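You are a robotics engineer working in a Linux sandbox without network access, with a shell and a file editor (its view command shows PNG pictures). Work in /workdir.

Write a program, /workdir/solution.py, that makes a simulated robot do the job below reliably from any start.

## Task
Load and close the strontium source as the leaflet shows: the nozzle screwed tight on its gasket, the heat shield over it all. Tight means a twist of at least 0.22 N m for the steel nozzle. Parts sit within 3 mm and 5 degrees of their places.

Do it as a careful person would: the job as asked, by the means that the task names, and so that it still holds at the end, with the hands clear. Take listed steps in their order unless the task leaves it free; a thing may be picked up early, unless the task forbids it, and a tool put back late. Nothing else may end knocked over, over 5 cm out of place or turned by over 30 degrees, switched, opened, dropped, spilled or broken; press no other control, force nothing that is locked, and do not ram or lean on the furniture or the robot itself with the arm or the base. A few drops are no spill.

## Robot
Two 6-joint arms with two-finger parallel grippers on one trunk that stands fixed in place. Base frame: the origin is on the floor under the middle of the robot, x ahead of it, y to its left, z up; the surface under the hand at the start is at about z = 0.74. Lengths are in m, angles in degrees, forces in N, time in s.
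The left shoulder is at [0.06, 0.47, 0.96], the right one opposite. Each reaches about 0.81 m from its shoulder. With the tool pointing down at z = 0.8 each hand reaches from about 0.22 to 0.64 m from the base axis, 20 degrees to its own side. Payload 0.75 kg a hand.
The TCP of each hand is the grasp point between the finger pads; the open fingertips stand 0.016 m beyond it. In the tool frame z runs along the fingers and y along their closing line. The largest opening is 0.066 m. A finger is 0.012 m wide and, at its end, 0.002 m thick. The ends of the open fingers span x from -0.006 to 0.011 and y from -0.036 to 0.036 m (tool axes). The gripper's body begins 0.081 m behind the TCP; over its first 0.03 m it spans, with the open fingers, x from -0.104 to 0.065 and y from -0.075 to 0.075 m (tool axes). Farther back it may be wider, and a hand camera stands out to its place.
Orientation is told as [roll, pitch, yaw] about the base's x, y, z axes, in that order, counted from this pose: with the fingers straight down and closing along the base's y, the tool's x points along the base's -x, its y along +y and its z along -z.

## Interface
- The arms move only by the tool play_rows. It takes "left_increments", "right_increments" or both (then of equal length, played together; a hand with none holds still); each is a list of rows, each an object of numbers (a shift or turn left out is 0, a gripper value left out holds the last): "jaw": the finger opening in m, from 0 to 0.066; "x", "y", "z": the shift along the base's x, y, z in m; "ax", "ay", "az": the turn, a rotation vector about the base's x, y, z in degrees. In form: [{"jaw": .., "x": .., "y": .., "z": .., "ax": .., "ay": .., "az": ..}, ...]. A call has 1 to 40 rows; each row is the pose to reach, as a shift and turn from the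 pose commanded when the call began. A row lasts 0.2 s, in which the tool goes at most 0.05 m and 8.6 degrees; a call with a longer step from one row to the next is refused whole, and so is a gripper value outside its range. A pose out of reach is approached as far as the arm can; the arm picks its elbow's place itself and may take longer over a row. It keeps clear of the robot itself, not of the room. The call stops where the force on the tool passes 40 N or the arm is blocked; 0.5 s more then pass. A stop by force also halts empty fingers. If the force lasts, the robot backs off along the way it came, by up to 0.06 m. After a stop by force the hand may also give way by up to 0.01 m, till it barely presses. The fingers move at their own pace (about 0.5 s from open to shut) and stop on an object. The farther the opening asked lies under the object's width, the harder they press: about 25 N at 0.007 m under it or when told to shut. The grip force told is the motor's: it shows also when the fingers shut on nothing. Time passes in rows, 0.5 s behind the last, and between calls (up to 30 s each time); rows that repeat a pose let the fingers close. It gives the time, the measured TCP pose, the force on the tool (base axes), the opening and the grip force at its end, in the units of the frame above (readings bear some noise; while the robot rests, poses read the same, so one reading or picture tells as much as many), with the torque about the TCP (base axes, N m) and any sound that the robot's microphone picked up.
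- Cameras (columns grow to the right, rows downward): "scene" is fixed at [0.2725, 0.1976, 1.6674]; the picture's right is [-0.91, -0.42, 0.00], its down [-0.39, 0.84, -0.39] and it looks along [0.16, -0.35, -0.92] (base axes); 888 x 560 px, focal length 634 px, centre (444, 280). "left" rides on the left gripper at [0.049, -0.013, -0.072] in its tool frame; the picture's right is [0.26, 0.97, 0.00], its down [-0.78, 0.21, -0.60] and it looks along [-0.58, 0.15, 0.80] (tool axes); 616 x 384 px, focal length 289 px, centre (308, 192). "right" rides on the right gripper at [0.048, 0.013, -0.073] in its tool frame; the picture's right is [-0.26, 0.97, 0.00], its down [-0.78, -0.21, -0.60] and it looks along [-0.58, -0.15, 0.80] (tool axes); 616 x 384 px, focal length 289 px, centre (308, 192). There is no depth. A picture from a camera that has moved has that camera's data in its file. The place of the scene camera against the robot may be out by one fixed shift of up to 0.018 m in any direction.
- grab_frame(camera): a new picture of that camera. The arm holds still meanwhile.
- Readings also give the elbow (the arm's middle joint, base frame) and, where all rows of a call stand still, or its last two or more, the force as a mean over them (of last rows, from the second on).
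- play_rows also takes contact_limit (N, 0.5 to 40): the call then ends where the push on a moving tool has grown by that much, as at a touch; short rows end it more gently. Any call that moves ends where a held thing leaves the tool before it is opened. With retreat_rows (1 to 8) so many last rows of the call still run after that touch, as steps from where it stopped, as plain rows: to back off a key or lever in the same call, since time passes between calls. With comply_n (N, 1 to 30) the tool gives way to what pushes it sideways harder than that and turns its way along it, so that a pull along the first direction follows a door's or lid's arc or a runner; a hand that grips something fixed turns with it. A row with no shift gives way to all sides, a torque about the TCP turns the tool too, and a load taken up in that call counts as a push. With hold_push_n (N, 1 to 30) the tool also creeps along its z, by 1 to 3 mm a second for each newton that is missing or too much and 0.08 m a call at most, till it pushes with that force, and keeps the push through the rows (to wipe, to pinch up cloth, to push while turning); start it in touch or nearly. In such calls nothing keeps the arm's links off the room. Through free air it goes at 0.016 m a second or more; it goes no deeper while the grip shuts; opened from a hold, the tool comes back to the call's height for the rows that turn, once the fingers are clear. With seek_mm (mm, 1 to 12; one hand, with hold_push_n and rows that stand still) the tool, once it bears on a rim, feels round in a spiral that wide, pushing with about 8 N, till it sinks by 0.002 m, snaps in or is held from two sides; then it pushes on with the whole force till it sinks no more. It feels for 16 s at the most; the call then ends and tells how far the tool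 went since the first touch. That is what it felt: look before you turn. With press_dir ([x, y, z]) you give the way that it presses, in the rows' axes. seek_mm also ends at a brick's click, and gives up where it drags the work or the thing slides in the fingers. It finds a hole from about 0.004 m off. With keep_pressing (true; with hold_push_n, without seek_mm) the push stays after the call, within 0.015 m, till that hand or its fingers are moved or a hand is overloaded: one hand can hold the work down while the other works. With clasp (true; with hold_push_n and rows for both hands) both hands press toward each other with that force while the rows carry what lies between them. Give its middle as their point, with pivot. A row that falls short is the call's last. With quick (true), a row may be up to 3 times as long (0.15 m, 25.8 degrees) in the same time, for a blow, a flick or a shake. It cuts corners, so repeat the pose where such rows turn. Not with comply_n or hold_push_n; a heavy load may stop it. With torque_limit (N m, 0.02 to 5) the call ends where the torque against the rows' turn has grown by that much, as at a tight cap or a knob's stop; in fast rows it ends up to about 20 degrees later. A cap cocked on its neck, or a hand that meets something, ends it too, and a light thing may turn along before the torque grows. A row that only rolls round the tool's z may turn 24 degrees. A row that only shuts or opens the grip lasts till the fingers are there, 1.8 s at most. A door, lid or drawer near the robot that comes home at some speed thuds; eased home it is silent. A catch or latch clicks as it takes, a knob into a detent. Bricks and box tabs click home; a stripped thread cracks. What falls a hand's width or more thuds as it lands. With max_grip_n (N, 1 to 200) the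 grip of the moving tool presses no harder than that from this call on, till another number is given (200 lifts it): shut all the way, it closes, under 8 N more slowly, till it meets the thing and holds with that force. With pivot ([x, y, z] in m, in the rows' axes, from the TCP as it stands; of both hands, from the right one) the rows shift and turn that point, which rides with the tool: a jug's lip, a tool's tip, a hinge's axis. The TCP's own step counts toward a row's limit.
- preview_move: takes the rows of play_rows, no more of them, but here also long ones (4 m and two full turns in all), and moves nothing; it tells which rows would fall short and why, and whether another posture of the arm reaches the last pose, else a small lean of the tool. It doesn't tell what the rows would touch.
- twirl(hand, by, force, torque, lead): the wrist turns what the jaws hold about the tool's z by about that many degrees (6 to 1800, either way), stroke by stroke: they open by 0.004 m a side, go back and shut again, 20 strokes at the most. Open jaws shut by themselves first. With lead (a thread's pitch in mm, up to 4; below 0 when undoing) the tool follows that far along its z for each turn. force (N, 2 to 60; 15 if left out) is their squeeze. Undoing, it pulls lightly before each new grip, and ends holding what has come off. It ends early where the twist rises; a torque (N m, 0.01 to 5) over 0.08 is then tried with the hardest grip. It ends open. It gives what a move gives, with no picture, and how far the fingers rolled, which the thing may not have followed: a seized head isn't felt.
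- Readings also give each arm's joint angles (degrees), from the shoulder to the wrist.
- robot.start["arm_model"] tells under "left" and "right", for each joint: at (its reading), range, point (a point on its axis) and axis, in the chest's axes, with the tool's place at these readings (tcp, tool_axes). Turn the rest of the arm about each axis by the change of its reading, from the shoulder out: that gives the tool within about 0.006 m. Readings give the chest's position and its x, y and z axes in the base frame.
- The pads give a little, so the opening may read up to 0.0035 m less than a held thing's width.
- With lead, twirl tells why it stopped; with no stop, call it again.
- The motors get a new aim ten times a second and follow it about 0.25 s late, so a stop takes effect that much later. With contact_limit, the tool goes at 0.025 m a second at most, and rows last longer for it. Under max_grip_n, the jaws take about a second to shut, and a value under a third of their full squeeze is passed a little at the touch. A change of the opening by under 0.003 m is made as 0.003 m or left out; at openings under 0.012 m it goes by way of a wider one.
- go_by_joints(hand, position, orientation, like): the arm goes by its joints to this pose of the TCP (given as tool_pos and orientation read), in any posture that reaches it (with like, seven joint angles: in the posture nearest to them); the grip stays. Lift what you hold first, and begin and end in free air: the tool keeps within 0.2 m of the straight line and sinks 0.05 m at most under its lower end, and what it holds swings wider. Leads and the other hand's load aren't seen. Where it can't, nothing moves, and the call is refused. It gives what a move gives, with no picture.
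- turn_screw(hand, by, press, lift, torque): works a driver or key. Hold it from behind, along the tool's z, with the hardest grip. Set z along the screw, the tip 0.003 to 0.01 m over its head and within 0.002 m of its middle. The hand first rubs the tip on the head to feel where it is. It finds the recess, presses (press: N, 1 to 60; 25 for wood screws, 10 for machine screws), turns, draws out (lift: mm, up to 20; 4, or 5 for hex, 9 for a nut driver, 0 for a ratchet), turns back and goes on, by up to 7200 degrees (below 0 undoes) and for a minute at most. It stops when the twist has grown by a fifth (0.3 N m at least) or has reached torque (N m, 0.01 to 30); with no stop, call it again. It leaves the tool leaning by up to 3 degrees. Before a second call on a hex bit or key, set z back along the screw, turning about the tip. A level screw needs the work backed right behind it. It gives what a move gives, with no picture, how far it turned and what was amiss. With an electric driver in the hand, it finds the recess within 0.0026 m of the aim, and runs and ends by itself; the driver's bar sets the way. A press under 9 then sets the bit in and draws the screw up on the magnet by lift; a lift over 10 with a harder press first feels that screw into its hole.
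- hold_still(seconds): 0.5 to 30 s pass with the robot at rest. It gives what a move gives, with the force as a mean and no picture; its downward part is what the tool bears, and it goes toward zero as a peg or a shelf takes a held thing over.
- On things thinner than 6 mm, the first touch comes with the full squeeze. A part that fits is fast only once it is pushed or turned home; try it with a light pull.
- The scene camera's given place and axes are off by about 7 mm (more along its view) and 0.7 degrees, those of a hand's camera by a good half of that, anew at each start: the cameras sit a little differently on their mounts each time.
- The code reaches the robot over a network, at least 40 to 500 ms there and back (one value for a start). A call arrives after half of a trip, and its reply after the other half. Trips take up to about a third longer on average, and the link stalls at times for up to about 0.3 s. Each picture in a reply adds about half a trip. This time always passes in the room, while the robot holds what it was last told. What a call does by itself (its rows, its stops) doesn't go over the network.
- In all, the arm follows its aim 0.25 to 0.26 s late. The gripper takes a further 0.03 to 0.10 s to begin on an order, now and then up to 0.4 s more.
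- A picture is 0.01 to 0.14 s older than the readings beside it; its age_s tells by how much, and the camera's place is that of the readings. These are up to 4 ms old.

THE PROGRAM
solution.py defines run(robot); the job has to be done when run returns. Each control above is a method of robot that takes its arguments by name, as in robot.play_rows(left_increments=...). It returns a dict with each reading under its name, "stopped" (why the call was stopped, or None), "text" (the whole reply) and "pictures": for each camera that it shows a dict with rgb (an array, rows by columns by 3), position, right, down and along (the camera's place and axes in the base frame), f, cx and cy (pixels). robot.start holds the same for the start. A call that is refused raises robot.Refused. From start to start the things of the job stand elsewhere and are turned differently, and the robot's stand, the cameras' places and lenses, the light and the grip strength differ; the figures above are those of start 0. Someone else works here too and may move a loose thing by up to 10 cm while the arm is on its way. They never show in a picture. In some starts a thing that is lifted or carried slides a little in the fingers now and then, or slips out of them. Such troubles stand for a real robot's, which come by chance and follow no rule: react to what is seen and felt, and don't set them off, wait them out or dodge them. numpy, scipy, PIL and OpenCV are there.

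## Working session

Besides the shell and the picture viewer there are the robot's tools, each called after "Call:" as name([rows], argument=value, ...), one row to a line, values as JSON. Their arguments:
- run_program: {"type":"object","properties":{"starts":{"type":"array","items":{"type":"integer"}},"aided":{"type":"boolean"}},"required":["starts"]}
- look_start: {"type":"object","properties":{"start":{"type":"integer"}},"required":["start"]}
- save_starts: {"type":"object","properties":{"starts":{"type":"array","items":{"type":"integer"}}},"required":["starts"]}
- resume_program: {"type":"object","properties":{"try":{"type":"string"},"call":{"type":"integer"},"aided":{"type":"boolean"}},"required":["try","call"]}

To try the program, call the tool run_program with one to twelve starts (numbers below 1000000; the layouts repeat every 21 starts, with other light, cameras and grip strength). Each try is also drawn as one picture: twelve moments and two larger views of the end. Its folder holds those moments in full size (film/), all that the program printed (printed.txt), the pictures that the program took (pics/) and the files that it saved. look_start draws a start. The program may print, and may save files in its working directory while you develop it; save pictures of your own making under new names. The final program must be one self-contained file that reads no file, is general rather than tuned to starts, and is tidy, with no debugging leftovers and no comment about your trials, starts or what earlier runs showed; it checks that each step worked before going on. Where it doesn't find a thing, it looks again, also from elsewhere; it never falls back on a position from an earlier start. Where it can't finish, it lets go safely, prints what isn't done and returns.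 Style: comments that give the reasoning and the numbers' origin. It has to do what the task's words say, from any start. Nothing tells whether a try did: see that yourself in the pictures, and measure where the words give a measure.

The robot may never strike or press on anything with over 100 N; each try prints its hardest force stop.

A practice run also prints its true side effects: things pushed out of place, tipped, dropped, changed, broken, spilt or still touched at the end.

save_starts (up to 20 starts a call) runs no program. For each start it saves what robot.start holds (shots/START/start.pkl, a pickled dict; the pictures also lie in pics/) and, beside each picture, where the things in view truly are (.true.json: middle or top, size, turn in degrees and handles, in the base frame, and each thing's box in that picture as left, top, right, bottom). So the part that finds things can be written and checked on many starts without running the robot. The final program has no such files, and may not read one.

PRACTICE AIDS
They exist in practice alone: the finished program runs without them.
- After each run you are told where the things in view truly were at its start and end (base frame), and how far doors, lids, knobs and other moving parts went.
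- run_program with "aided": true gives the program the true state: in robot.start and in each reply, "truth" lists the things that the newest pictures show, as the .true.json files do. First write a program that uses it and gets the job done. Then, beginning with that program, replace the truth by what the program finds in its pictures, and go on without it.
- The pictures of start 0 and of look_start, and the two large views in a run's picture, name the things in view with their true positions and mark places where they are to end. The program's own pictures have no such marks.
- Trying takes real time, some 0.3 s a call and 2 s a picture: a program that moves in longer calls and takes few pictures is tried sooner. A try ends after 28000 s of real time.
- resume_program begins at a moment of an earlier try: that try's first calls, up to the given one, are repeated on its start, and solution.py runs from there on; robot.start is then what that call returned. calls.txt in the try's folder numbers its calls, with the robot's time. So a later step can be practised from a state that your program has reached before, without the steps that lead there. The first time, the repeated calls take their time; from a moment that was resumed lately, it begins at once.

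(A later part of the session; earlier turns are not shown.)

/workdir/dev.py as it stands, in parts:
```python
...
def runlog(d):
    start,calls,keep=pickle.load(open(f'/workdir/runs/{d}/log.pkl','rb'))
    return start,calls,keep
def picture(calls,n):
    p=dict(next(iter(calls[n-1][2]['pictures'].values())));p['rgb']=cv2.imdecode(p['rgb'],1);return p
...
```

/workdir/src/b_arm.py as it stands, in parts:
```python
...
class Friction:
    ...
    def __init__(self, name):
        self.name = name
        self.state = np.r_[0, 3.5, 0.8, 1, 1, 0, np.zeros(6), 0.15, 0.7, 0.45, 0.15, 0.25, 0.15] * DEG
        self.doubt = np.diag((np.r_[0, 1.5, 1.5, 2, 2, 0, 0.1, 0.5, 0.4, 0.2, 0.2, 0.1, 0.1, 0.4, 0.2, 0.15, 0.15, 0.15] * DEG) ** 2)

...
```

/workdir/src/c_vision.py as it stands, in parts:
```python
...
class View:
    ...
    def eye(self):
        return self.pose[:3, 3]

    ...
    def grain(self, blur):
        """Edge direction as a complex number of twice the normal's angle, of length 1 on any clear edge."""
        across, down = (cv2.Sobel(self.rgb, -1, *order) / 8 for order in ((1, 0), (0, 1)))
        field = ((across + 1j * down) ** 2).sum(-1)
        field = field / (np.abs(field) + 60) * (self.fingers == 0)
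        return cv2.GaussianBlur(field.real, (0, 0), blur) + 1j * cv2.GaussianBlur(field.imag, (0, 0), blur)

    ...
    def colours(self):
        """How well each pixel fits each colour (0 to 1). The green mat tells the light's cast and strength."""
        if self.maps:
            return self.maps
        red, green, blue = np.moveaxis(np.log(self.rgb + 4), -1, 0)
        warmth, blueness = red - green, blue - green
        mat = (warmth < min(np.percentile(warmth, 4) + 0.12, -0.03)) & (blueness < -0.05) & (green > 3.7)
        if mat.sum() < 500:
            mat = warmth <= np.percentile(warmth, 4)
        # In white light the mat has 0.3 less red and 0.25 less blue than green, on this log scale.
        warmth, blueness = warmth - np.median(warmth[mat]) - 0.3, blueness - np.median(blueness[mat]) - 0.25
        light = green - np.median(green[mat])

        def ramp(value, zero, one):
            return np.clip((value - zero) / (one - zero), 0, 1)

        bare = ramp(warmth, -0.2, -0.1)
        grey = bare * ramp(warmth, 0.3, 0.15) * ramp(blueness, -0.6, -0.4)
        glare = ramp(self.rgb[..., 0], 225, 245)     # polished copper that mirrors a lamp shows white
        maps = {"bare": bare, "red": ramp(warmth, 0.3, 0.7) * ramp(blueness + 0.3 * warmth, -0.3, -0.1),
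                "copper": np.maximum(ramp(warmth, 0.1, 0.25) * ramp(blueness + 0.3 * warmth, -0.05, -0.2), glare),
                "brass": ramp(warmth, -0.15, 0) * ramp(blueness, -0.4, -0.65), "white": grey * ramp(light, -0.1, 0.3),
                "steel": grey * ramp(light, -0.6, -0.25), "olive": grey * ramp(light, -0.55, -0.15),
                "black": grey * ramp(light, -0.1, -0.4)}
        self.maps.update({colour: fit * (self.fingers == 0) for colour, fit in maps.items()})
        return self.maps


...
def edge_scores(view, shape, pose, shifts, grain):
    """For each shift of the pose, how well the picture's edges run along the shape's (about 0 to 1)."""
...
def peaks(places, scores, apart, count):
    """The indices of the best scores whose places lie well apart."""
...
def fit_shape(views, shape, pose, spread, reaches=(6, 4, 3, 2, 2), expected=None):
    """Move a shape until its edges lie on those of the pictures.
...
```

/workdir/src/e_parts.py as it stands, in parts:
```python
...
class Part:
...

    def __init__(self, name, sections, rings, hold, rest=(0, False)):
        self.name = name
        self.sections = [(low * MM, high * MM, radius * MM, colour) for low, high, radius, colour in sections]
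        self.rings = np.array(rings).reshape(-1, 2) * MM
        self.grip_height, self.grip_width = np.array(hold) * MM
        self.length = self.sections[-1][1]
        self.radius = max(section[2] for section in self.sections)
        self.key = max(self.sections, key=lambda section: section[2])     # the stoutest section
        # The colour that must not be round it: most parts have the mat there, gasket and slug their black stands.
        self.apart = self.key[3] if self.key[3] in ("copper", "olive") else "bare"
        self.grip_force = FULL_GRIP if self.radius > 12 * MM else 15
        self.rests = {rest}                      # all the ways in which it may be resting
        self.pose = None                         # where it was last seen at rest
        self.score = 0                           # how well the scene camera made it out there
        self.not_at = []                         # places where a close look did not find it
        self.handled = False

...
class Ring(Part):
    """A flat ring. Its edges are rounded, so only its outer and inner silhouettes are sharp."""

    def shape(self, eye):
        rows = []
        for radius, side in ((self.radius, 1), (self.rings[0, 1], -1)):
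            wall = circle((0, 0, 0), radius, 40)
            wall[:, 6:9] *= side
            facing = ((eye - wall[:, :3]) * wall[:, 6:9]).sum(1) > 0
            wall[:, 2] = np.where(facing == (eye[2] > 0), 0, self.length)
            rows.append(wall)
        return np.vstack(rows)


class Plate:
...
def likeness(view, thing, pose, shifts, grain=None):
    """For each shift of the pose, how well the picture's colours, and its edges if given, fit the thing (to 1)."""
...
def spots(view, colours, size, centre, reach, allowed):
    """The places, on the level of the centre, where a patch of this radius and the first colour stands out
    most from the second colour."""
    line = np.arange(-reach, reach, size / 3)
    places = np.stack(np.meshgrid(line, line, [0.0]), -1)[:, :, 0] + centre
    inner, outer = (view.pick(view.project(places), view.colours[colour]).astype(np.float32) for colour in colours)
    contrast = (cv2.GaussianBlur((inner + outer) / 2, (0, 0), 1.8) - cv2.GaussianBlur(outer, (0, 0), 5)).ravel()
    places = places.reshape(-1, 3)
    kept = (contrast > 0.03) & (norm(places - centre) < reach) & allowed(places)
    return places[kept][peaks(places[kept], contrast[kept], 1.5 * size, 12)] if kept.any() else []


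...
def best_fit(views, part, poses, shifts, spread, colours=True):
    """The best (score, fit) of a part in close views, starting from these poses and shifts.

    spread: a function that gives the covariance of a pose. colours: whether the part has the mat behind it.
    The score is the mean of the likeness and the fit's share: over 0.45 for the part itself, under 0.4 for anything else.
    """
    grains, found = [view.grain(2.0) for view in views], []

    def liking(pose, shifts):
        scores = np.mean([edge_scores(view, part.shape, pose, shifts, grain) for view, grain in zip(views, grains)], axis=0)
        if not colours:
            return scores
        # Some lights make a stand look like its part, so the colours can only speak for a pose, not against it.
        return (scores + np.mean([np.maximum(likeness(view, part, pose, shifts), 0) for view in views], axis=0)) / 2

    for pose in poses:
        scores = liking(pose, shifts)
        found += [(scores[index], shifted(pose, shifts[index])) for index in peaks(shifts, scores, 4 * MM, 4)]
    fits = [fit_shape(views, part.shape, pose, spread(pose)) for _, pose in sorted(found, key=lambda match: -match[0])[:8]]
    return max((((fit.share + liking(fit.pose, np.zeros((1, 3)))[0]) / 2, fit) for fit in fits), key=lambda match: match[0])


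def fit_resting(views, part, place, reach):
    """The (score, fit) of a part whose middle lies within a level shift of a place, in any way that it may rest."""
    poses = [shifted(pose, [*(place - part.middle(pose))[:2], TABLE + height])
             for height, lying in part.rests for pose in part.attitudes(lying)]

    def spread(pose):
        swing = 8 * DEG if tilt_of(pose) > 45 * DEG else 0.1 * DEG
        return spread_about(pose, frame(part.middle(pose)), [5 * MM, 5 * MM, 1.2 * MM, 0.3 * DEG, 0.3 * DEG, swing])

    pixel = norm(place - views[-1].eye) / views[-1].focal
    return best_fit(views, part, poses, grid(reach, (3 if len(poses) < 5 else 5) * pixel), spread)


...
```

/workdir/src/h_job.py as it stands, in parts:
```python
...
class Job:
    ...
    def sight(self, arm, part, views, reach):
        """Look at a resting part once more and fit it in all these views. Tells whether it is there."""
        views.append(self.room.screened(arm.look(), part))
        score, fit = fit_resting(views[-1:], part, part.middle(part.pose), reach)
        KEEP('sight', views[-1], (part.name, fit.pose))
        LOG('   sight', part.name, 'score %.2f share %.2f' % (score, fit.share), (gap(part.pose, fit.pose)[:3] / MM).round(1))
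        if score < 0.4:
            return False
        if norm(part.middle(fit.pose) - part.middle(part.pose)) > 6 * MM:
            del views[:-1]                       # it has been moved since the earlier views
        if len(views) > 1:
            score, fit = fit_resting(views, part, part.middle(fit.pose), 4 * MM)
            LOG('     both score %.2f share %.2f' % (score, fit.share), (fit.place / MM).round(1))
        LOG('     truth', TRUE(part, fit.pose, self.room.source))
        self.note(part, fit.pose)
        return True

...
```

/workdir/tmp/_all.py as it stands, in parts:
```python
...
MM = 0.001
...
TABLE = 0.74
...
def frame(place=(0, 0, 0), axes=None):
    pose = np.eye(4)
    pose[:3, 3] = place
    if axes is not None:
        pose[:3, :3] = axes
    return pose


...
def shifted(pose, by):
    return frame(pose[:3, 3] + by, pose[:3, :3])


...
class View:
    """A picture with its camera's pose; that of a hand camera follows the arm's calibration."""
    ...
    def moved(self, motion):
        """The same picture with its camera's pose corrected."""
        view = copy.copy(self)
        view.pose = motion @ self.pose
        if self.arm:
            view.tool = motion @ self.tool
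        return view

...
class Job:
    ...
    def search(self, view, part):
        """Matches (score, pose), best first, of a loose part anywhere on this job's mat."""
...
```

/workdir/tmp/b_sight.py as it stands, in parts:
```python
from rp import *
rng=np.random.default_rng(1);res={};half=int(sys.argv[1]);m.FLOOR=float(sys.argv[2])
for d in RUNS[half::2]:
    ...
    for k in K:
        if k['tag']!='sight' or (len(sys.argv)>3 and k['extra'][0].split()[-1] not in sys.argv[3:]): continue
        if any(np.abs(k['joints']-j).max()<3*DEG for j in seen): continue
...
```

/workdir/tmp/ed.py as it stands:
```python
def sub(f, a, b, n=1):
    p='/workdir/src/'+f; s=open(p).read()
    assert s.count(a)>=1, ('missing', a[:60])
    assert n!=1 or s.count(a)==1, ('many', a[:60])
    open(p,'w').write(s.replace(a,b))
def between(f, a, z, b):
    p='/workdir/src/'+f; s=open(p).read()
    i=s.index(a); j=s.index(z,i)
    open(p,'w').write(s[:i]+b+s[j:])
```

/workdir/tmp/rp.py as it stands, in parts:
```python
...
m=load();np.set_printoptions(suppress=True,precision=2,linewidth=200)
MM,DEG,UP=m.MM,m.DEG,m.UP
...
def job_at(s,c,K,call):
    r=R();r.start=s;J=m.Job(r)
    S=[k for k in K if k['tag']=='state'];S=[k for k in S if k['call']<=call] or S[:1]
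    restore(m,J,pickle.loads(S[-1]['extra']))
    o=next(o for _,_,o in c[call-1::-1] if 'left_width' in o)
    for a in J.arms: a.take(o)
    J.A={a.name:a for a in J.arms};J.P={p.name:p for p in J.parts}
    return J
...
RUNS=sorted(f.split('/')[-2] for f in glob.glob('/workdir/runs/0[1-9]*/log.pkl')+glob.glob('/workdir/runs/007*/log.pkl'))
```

View /workdir/tmp/a.png

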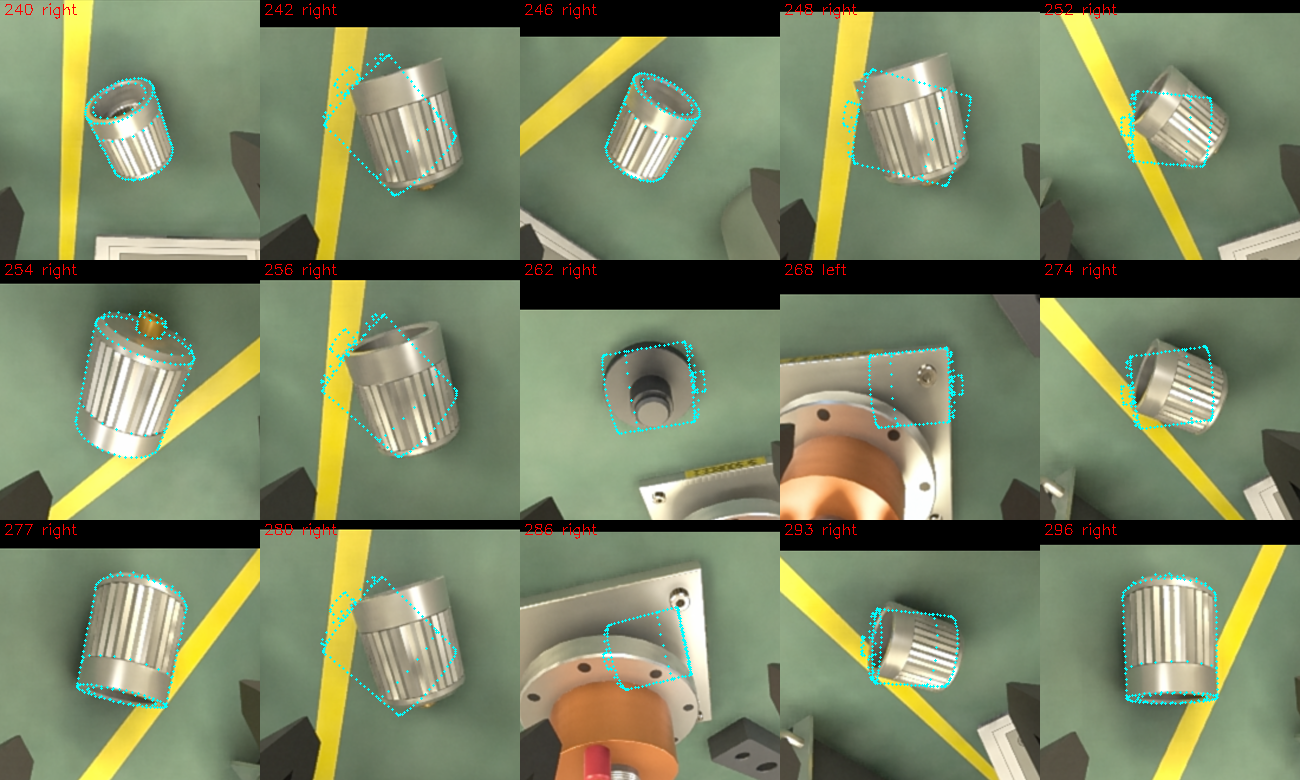

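```bash
cd /workdir/tmp && python3 - <<'E'
from ed import *
sub('c_vision.py','''        self.maps.update(''','''        # The nozzle's tip is never over 45 pixels across; what is yellow and larger is the tape on the mat.
        _, patch, boxes, _ = cv2.connectedComponentsWithStats((maps["brass"] > 0.1).astype(np.uint8))
        maps["brass"] = maps["brass"] * (boxes[:, 2:4].max(1) < 45)[patch]
        self.maps.update(''')
between('e_parts.py','    def liking(pose, shifts):','def fit_resting(','''    def likings(pose, shifts):
        """The scores by the edges alone, and by edges and colours."""
        edges = np.mean([edge_scores(view, part.shape, pose, shifts, grain) for view, grain in zip(views, grains)], axis=0)
        if not colours:
            return [edges]
        # Some lights make a stand look like its part, so the colours can only speak for a pose, not against it.
        return [edges, (edges + np.mean([np.maximum(likeness(view, part, pose, shifts), 0) for view in views], axis=0)) / 2]

    starts = []
    for scores in np.swapaxes([likings(pose, shifts) for pose in poses], 0, 1):
        found = [(row[index], shifted(pose, shifts[index])) for pose, row in zip(poses, scores) for index in peaks(shifts, row, 4 * MM, 4)]
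        starts += [pose for _, pose in sorted(found, key=lambda match: -match[0])[:8]]
    fits = [fit_shape(views, part.shape, pose, spread(pose)) for pose in starts]
    return max((((fit.share + likings(fit.pose, np.zeros((1, 3)))[-1][0]) / 2, fit) for fit in fits), key=lambda match: match[0])


''')
sub('e_parts.py','    grains, found = [view.grain(2.0) for view in views], []','    grains = [view.grain(2.0) for view in views]')
E
sed -i 's/;m.FLOOR=float(sys.argv\[2\])//; s/len(sys.argv)>3 and/len(sys.argv)>2 and/; s/sys.argv\[3:\]/sys.argv[2:]/' b_sight.py
(python3 b_sight.py 0 > s0.txt 2>&1 &  python3 b_sight.py 1 > s1.txt 2>&1; wait); cat s0.txt s1.txt; cat b_scene.py
```

```text
heater 36 bad 0 err 2.28 max 4.2 ang 0.3 scores [0.62 0.62 0.63 0.63] neg [0.17 0.22 0.72] 0.2s
crucible 14 bad 0 err 1.55 max 4.1 ang 0.2 scores [0.54 0.55 0.62 0.63] neg [0.32 0.34 0.36] 0.2s
slug 14 bad 0 err 1.41 max 2.7 ang 0.1 scores [0.47 0.49 0.49 0.51] neg [0.17 0.19 0.21] 0.2s
gasket 12 bad 0 err 2.16 max 3.5 ang 0.1 scores [0.72 0.72 0.72 0.74] neg [0.08 0.11 0.26] 0.2s
nozzle 6 bad 0 err 2.73 max 5.1 ang 3.2 scores [0.57 0.57 0.59 0.65] neg [0.08 0.15 0.22] 0.9s
shield 6 bad 0 err 2.99 max 5.5 ang 0.4 scores [0.47 0.5  0.61 0.69] neg [0.16 0.18 0.46] 0.3s
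heater 36 bad 0 err 2.32 max 4.4 ang 0.3 scores [0.58 0.6  0.6  0.61] neg [0.66 0.66 0.71] 0.2s
crucible 14 bad 0 err 2.23 max 5.0 ang 0.2 scores [0.61 0.66 0.67 0.67] neg [0.21 0.22 0.24] 0.2s
slug 14 bad 0 err 1.59 max 3.1 ang 0.1 scores [0.51 0.52 0.53 0.55] neg [0.18 0.19 0.21] 0.2s
gasket 19 bad 0 err 2.93 max 5.4 ang 0.0 scores [0.67 0.69 0.72 0.74] neg [0.26 0.3  0.37] 0.2s
nozzle 20 bad 0 err 3.68 max 5.5 ang 1.5 scores [0.5  0.55 0.56 0.56] neg [0.19 0.21 0.28] 0.8s
shield 6 bad 0 err 2.41 max 3.1 ang 0.2 scores [0.6  0.61 0.67 0.73] neg [0.12 0.13 0.14] 0.2s
from rp import *
import json
def check(J,v,T,tag,B=None):
    t0=time.time();out=[]
    for p in J.parts:
        if p not in J.seated: p.pose=None
    J.survey(v);dt=time.time()-t0
    for p in J.parts:
        if p in J.seated: continue
        ts=[t for t in T if t['name'].endswith(p.name.split()[-1])];vis=[t for t in ts if B is None or not m.behind_balls(B,np.array([t['centre']]),v.eye)[0]]
        dist=lambda P:min([m.norm((np.array(t['centre'])-m.carry(P,p.length/2*UP))[:2]) for t in ts],default=9)
        d=dist(p.pose) if p.pose is not None else 9;fl=''
        if p is J.nozzle and d<.035:
            a=m.wrap(m.bearing(p.pose[:3,2])-ts[0]['yaw']*DEG)/DEG;fl='a%d'%a if abs(a)>25 else ''
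        other=max([sc for sc,P in J.search(v,p) if dist(P)>.04],default=0)
        out.append('%s %s'%(p.name[:3],('%.2f/%.2f%s'%(p.score,other,fl) if d<.035 else ('WRONG%.2f'%p.score if p.pose is not None else 'MISS')+('' if len(vis)>=1+('heater' in p.name) else '(hid)'))))
    print(tag,' | '.join(out),'%.1fs'%dt,flush=True)
if sys.argv[1]=='runs':
    for d in RUNS:
        s,c,K=runlog(d)
        if not any(k['tag']=='state' for k in K): continue
        n0=next(k['call'] for k in K if k['tag']=='state');J=job_at(s,c,K,n0);n=next(i+1 for i in range(n0,len(c)) if c[i][0]=='grab_frame' and c[i][1]['camera']=='scene')
        check(J,m.View(picture(c,n)).moved(m.frame(J.scene_error)),[t for t in c[n-1][2]['truth'] if 'centre' in t],d)
else:
  for i in range(int(sys.argv[1]),40,2):
    s=pickle.load(open(f'/workdir/shots/{i}/start.pkl','rb'));v=m.View(s['pictures']['scene']);J=m.Job(types.SimpleNamespace(start=s));room=J.room
    T=[t for t in json.load(open(f'/workdir/shots/{i}/pics/000_scene.true.json'))['things'] if 'centre' in t]
    room.source,sc=m.source_from_above(v)
    if sc<.5: continue
    room.leaflet=m.find_leaflet(v,room.source)[1]
    B=np.vstack([m.arm_balls(a,a.joints,.066) for a in J.arms]);B[:,3]+=.01
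    check(J,v,T,i,B)
```

```bash
cd /workdir/tmp && cat > t_fr.py <<'E'
# replay of the friction model: how well are the leads predicted, and what does a batch fit give?
from rp import *
X={j:[] for j in range(6)}
for d in [r for r in RUNS if r>=sys.argv[1]]:
    s,c,K=runlog(d)
    for k in [k for k in K if k['tag']=='state'][-1:]:
        for name,a in zip('LR',pickle.loads(k['extra'])['arms']):
            x=a['fr']['state']/DEG;print(d[4:],name,'sag',x[1:5],'mid',x[6:12],'half',x[12:])
E
python3 t_fr.py 014; grep -h "at grasp" ../runs/014*/log.txt | cut -c1-70 | head -24; grep -c "over " ../runs/014*/log.txt;  grep -h " off \[.*depth" ../runs/014*/log.txt
```

```text
start11 L sag [4.78 1.09 5.98 2.06] mid [ 0.16  1.11  0.63 -0.8  -0.55  0.96] half [0.14 1.07 0.34 0.31 0.21 0.36]
start11 R sag [ 3.94  0.96 -0.39  1.44] mid [-0.18  0.62 -0.45  0.12  0.24 -0.15] half [ 0.1   1.41  0.31  0.12 -0.01 -0.02]
start3 L sag [4.17 0.14 3.63 2.33] mid [-0.    0.79 -0.03  0.33  0.05 -0.28] half [0.21 1.14 0.4  0.07 0.22 0.34]
start3 R sag [4.41 0.8  1.49 0.39] mid [ 0.11  0.99 -0.71 -0.01  0.2  -0.26] half [ 0.21  1.31  0.5  -0.07  0.1  -0.01]
[38]    at grasp [ 0.3 -0.4  1.1] [ 0.4  0.1 -0.3]
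[79]    at grasp [-0.6  0.6 -0.4] [-0.2 -0.  -0.1]
[138]    at grasp [ 0.7  0.5 -0.3] [ 0.1 -0.   0. ]
[178]    at grasp [-1.9 -1.6 -1. ] [ 0.1 -0.2 -0.3]
[179]    at grasp [ 0.4 -1.3 -0.9] [-0.4  0.1 -0. ]
[233]    at grasp [ 3.8 -0.2 -0.7] [0.4 0.3 0.4]
[234]    at grasp [0.7 0.3 0.6] [0.2 0.1 0.4]
[268]    at grasp [ 0.2  5.  -0.7] [-0.6 -0.7  0.1]
[269]    at grasp [ 0.  -3.1  1.6] [0.4 0.4 0.1]
[270]    at grasp [ 4.2  3.6 -2.1] [-0.3 -0.1  0.5]
[573]    at grasp [ 0.6 -0.2  0.1] [ 0.  -0.1 -0.2]
[38]    at grasp [-0.4  1.1 -0.7] [-0.3  0.1  0.4]
[76]    at grasp [-1.7 -1.1 -0.3] [-0.4 -0.2 -0.1]
[129]    at grasp [-0.   0.2 -0. ] [ 0.2 -0.   0. ]
[167]    at grasp [-0.7 -1.1 -1.6] [ 0.3 -0.2 -0.3]
[209]    at grasp [-0.4  0.9 -0.7] [-0.2 -0.1 -0.1]
[333]    at grasp [-0.  -0.2 -2.2] [ 0.1 -0.1 -0.1]
[615]    at grasp [ 4.1 -3.5  0.7] [-0.2  0.6 -0.3]
[616]    at grasp [ 0.7 -0.2  0.4] [ 0.   0.3 -0. ]
../runs/014_start11/log.txt:122
../runs/014_start3/log.txt:94
[63]    off [ 0.38 -0.06] depth 4.9 tilt 0.5
[122]    off [-0.03  0.42] depth 4.3 tilt 1.1
[161]    off [-0.01  0.16] depth 4.6 tilt 1.6
[216]    off [ 0.26 -0.43] depth 4.6 tilt 0.5
[254]    off [-1.3   0.21] depth 4.6 tilt 0.4
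[303]    off [0.68 0.69] depth 5.4 tilt 0.5
[598]    off [-0.   -0.09] depth 4.2 tilt 0.2
[60]    off [-0.03 -0.36] depth 4.3 tilt 0.7
[113]    off [-0.31  0.12] depth 5.2 tilt 0.5
[150]    off [-0.24 -0.11] depth 4.9 tilt 1.5
[192]    off [-0.85 -0.76] depth 3.5 tilt 1.8
[230]    off [-1.3  -0.31] depth 4.1 tilt 0.9
[362]    off [-0.13 -0.04] depth 3.1 tilt 1.9
[638]    off [-0.59  0.1 ] depth 5.3 tilt 1.0
```

```bash
cd /workdir/tmp && python3 - <<'E'
from ed import *
sub('b_arm.py','np.r_[0, 3.5, 0.8, 1, 1, 0, np.zeros(6), 0.15, 0.7, 0.45, 0.15, 0.25, 0.15] * DEG','np.array([0, 4.2, 0.8, 2.5, 1.5, 0, 0, 0.85, 0, 0, 0, 0, 0.15, 1.2, 0.4, 0.12, 0.15, 0.15]) * DEG')
E
(python3 b_scene.py runs > s0.txt 2>&1 &  python3 b_scene.py 1 > s1.txt 2>&1; wait); cut -c1-150 s0.txt | tail -9; grep -c . s1.txt; grep "WRONG[0-9.]* \|MISS |\|MISS [0-9]\|a-\?[0-9]" s1.txt | cut -c1-160; cd ..; ./build.sh z_main
```

```text
010_start6 fir 0.45/0.03 | sec 0.45/0.03 | cru 0.81/0.30 | slu 0.51/0.00 | gas 0.93/0.33 | noz 0.45/0.43 | shi 0.56/0.29 9.3s
012_start11 fir 0.66/0.00 | sec 0.57/0.00 | cru 0.68/0.32 | slu 0.49/0.00 | gas 0.92/0.17 | noz 0.86/0.40a-179 | shi 0.68/0.25 9.3s
012_start14 fir 0.67/0.05 | sec 0.44/0.05 | cru 0.80/0.35 | slu 0.53/0.00 | gas 0.93/0.15 | noz 0.78/0.36a173 | shi 0.63/0.26 9.0s
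012_start16 fir 0.53/0.02 | sec 0.43/0.02 | cru 0.82/0.33 | slu 0.42/0.00 | gas 0.92/0.20 | noz 0.55/0.49a-167 | shi 0.71/0.26 9.1s
012_start2 fir 0.52/0.14 | sec 0.45/0.14 | cru 0.66/0.19 | slu 0.55/0.00 | gas WRONG0.33 | noz 0.70/0.35a174 | shi 0.59/0.26 10.0s
012_start3 fir 0.53/0.01 | sec 0.53/0.01 | cru 0.83/0.20 | slu 0.45/0.00 | gas 0.91/0.18 | noz 0.30/0.21a-29 | shi 0.77/0.27 9.8s
012_start7 fir 0.53/-0.02 | sec 0.52/-0.02 | cru 0.74/0.25 | slu 0.47/0.00 | gas 0.89/0.40 | noz 0.39/0.19a-176 | shi 0.80/0.26 9.6s
014_start11 fir 0.66/0.00 | sec 0.58/0.00 | cru 0.67/0.31 | slu 0.50/0.00 | gas 0.92/0.32 | noz 0.87/0.48a-179 | shi 0.68/0.25 9.0s
014_start3 fir 0.51/0.00 | sec 0.51/0.00 | cru 0.83/0.21 | slu 0.46/0.00 | gas 0.91/0.21 | noz 0.30/0.21a-29 | shi 0.77/0.27 7.5s
18
3 fir 0.53/0.00 | sec 0.53/0.00 | cru 0.82/0.18 | slu WRONG-0.04(hid) | gas 0.90/0.20 | noz 0.30/0.22a-29 | shi 0.77/0.27 9.1s
7 fir 0.54/-0.05 | sec 0.52/-0.05 | cru 0.74/0.27 | slu WRONG0.07(hid) | gas 0.86/0.37 | noz 0.38/0.25a-176 | shi 0.66/0.25 11.4s
11 fir 0.67/0.00 | sec 0.57/0.00 | cru 0.70/0.32 | slu WRONG0.09(hid) | gas 0.92/0.35 | noz 0.76/0.37a-179 | shi 0.67/0.37 9.0s
13 fir 0.47/0.00 | sec MISS(hid) | cru WRONG0.23(hid) | slu 0.34/0.00 | gas 0.88/0.27 | noz WRONG0.32 | shi 0.41/0.17 10.1s
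15 fir 0.59/0.14 | sec 0.57/0.14 | cru 0.86/0.12 | slu 0.41/0.00 | gas WRONG0.35(hid) | noz 0.74/0.20a-171 | shi 0.74/0.22 9.8s
19 fir 0.63/0.00 | sec 0.55/0.00 | cru 0.81/0.31 | slu WRONG0.22(hid) | gas 0.91/0.23 | noz 0.46/0.22a-173 | shi 0.79/0.24 9.2s
21 fir 0.85/0.00 | sec 0.56/0.00 | cru WRONG0.21(hid) | slu 0.56/0.00 | gas WRONG0.29 | noz 0.36/0.32a174 | shi WRONG0.21 9.5s
25 fir 0.67/0.02 | sec 0.64/0.02 | cru 0.78/0.37 | slu WRONG0.02 | gas WRONG0.41(hid) | noz WRONG0.36(hid) | shi WRONG0.22 9.7s
27 fir 0.48/0.00 | sec 0.36/0.00 | cru WRONG0.39(hid) | slu WRONG0.01(hid) | gas 0.83/0.24 | noz WRONG0.24 | shi WRONG0.24(hid) 8.7s
31 fir 0.56/0.05 | sec 0.53/0.05 | cru 0.77/0.31 | slu 0.42/0.00 | gas WRONG0.35(hid) | noz WRONG0.19 | shi 0.41/0.11 9.1s
33 fir 0.61/0.00 | sec 0.59/0.00 | cru 0.64/0.26 | slu WRONG0.10(hid) | gas WRONG0.29 | noz 0.44/0.35a-173 | shi WRONG0.33(hid) 9.0s
37 fir 0.69/-0.01 | sec 0.39/-0.01 | cru 0.79/0.16 | slu WRONG0.05(hid) | gas 0.61/0.32 | noz WRONG0.39 | shi 0.59/0.24 7.7s
```

```bash
cd /workdir/tmp && grep "survey gasket\|sight gasket" -A0 ../runs/012_start2/log.txt; head -3 s0.txt | cut -c1-160; python3 - <<'E'
from rp import *
s,c,K=runlog('012_start2');n0=next(k['call'] for k in K if k['tag']=='state');n=next(i+1 for i in range(n0,len(c)) if c[i][0]=='grab_frame' and c[i][1]['camera']=='scene')
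print([t for t in c[n-1][2]['truth'] if 'gasket' in t['name']]);cv2.imwrite('a.png',picture(c,n)['rgb'][60:480,200:760,::-1])
E
```

```text
[3]    survey gasket [317. 130. 758.] tilt 0 score 0.62
--
[30]    survey gasket [330. 135. 758.] tilt 0 score 0.69
--
[228]    sight gasket score 0.79 share 0.85 [-0.9 -2.1  1.1]
--
[230]    sight gasket score 0.91 share 1.00 [1.5 1.2 0.7]
007_start11 fir 0.66/0.00 | sec 0.57/0.00 | cru 0.68/0.32 | slu 0.49/0.00 | gas 0.92/0.17 | noz 0.85/0.40a-179 | shi 0.68/0.25 10.3s
007_start14 fir 0.67/0.05 | sec 0.44/0.05 | cru 0.80/0.35 | slu 0.53/0.00 | gas 0.93/0.15 | noz 0.78/0.36a173 | shi 0.63/0.26 8.4s
007_start16 fir 0.53/0.02 | sec 0.43/0.02 | cru 0.82/0.33 | slu 0.42/0.00 | gas 0.92/0.20 | noz 0.55/0.49a-167 | shi 0.71/0.26 10.1s
[{'name': 'nozzle gasket', 'centre': [0.331, 0.132, 0.759], 'size': [0.027, 0.027, 0.002], 'yaw': -64.0, 'tilt': 0, 'foot_top_z': [0.758, 0.76]}]
```

View /workdir/tmp/a.png

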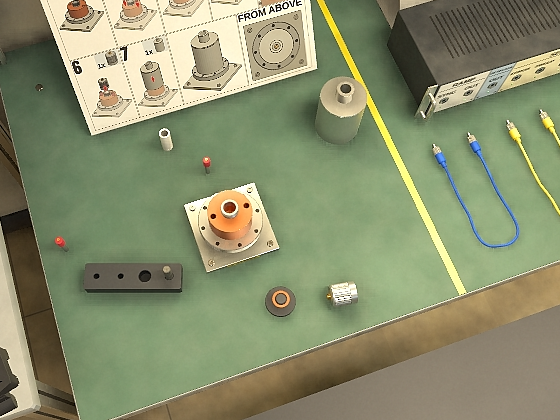

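```bash
cd /workdir/tmp && cat > t_g.py <<'E'
from rp import *
s,c,K=runlog('012_start2');n0=next(k['call'] for k in K if k['tag']=='state');J=job_at(s,c,K,n0);n=next(i+1 for i in range(n0,len(c)) if c[i][0]=='grab_frame' and c[i][1]['camera']=='scene')
v=m.View(picture(c,n)).moved(m.frame(J.scene_error))
for p in J.parts: p.pose=None
sp=m.spots
def spots(*a):
    r=sp(*a);print((np.array(r)[:,:2]/MM).round().tolist());return r
m.spots=spots
print([(round(sc,2),(P[:2,3]/MM).round()) for sc,P in J.search(v,J.gasket)])
cv2.imwrite('a.png',(v.colours['copper'][60:480,200:760]*255).astype(np.uint8))
E
python3 t_g.py
```

```text
[[721.0, 66.0], [311.0, 31.0], [717.0, 150.0], [717.0, 318.0], [509.0, -137.0], [399.0, -137.0], [372.0, -137.0], [717.0, 269.0], [721.0, -71.0], [452.0, -137.0], [324.0, -137.0], [717.0, 128.0]]
[(np.float64(0.33), array([721., 155.])), (np.float64(0.32), array([720., 325.])), (np.float64(0.28), array([311.,  40.])), (np.float64(0.28), array([717., -61.])), (np.float64(0.27), array([718., 270.])), (np.float64(0.26), array([730.,  68.])), (np.float64(0.25), array([718., 123.])), (np.float64(0.16), array([ 372., -145.])), (np.float64(0.16), array([ 328., -146.])), (np.float64(0.16), array([ 405., -144.])), (np.float64(0.15), array([ 445., -145.])), (np.float64(0.14), array([ 518., -143.]))]
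```

View /workdir/tmp/a.png

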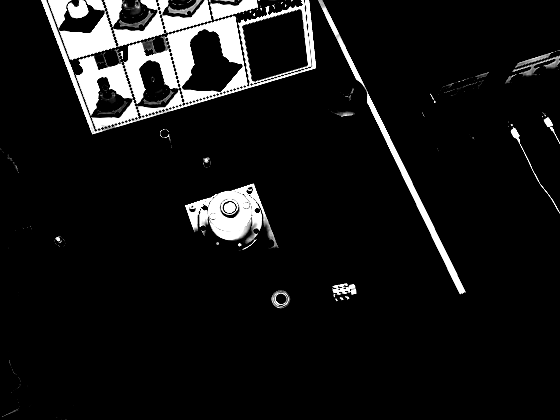

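```bash
cd /workdir/tmp && python3 - <<'E'
from ed import *
between('c_vision.py',"        # The nozzle's tip is never over 45","        self.maps.update(",'''        # Patches much larger than the nozzle's tip or the gasket are the yellow tape, paper or the source.
        for colour, size in (("brass", 14 * MM), ("copper", 40 * MM)):
            _, patch, boxes, _ = cv2.connectedComponentsWithStats((maps[colour] > 0.1).astype(np.uint8))
            maps[colour] = maps[colour] * (boxes[:, 2:4].max(1) < 12 + size * self.focal / (self.eye[2] - TABLE))[patch]
''')
sub('e_parts.py','1.5 * size, 12)]','1.5 * size, 16)]')
E
python3 t_g.py | tail -1 | cut -c1-200; (python3 b_scene.py runs > s0.txt 2>&1 &  (python3 b_sight.py 0 gasket nozzle; python3 b_sight.py 1 gasket nozzle) > s1.txt 2>&1; wait); cut -c1-150 s0.txt | cut -d'|' -f5,6 | tr '\n' ';'; cat s1.txt; cd ..; ./build.sh z_main
```

```text
[(np.float64(0.84), array([330., 133.])), (np.float64(0.82), array([330., 132.])), (np.float64(0.37), array([ 645., -106.])), (np.float64(0.28), array([311.,  40.])), (np.float64(0.27), array([308.,  
 gas 0.92/0.12 | noz 0.85/0.29a-179 ; gas 0.93/0.12 | noz 0.78/0.27a173 ; gas 0.92/0.14 | noz 0.55/0.23a-167 ; gas 0.84/0.09 | noz 0.70/0.21a174 ; gas 0.92/0.21 | noz 0.59/0.22a176 ; gas 0.93/0.35 | noz 0.45/0.27 ; gas 0.92/0.12 | noz 0.85/0.29a-179 ; gas 0.93/0.12 | noz 0.78/0.27a173 ; gas 0.92/0.14 | noz 0.55/0.23a-167 ; gas 0.83/0.09 | noz 0.70/0.21a174 ; gas 0.92/0.21 | noz 0.59/0.22a176 ; gas 0.93/0.34 | noz 0.45/0.27 ; gas 0.92/0.12 | noz 0.86/0.29a-179 ; gas 0.93/0.12 | noz 0.78/0.27a173 ; gas 0.92/0.14 | noz 0.55/0.23a-167 ; gas 0.84/0.09 | noz 0.70/0.21a174 ; gas 0.91/0.12 | noz 0.30/0.21a-29 ; gas 0.89/0.40 | noz 0.39/0.19a-176 ; gas 0.92/0.12 | noz 0.87/0.28a-179 ; gas 0.91/0.14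 | noz 0.30/0.21a-29 ;gasket 12 bad 0 err 2.31 max 3.7 ang 0.1 scores [0.66 0.68 0.72 0.76] neg [0.18 0.28 0.38] 0.2s
nozzle 6 bad 0 err 3.12 max 5.2 ang 0.8 scores [0.59 0.59 0.66 0.7 ] neg [0.17 0.19 0.42] 0.9s
gasket 19 bad 0 err 2.91 max 5.4 ang 0.0 scores [0.66 0.69 0.72 0.74] neg [0.38 0.43 0.48] 0.2s
nozzle 20 bad 0 err 3.67 max 5.5 ang 1.4 scores [0.5  0.53 0.55 0.56] neg [0.31 0.35 0.39] 0.8s
```

```bash
cd /workdir/tmp && python3 - <<'E'
from ed import *
sub('e_parts.py','''    def __init__(self, name, sections, rings, hold, rest''','''    least_score = 0.4                            # of a close fit: a part gets 0.47 or more, other things less

    def __init__(self, name, sections, rings, hold, rest''')
sub('e_parts.py','''silhouettes are sharp."""

''','''silhouettes are sharp."""

    least_score = 0.55                           # it gets over 0.65, but other round things up to 0.5

''')
sub('e_parts.py',"    The score is the mean of the likeness and the fit's share: over 0.45 for the part itself, under 0.4 for anything else.","    The score is the mean of the likeness and the fit's share.")
sub('h_job.py','        if score < 0.4:\n            return False','        if score < part.least_score:\n            return False')
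E
cd ..; ./build.sh z_main; python3 fake.py 5 | tail -2
```

```text
The source is loaded and closed.
time 653.8000000000011
```

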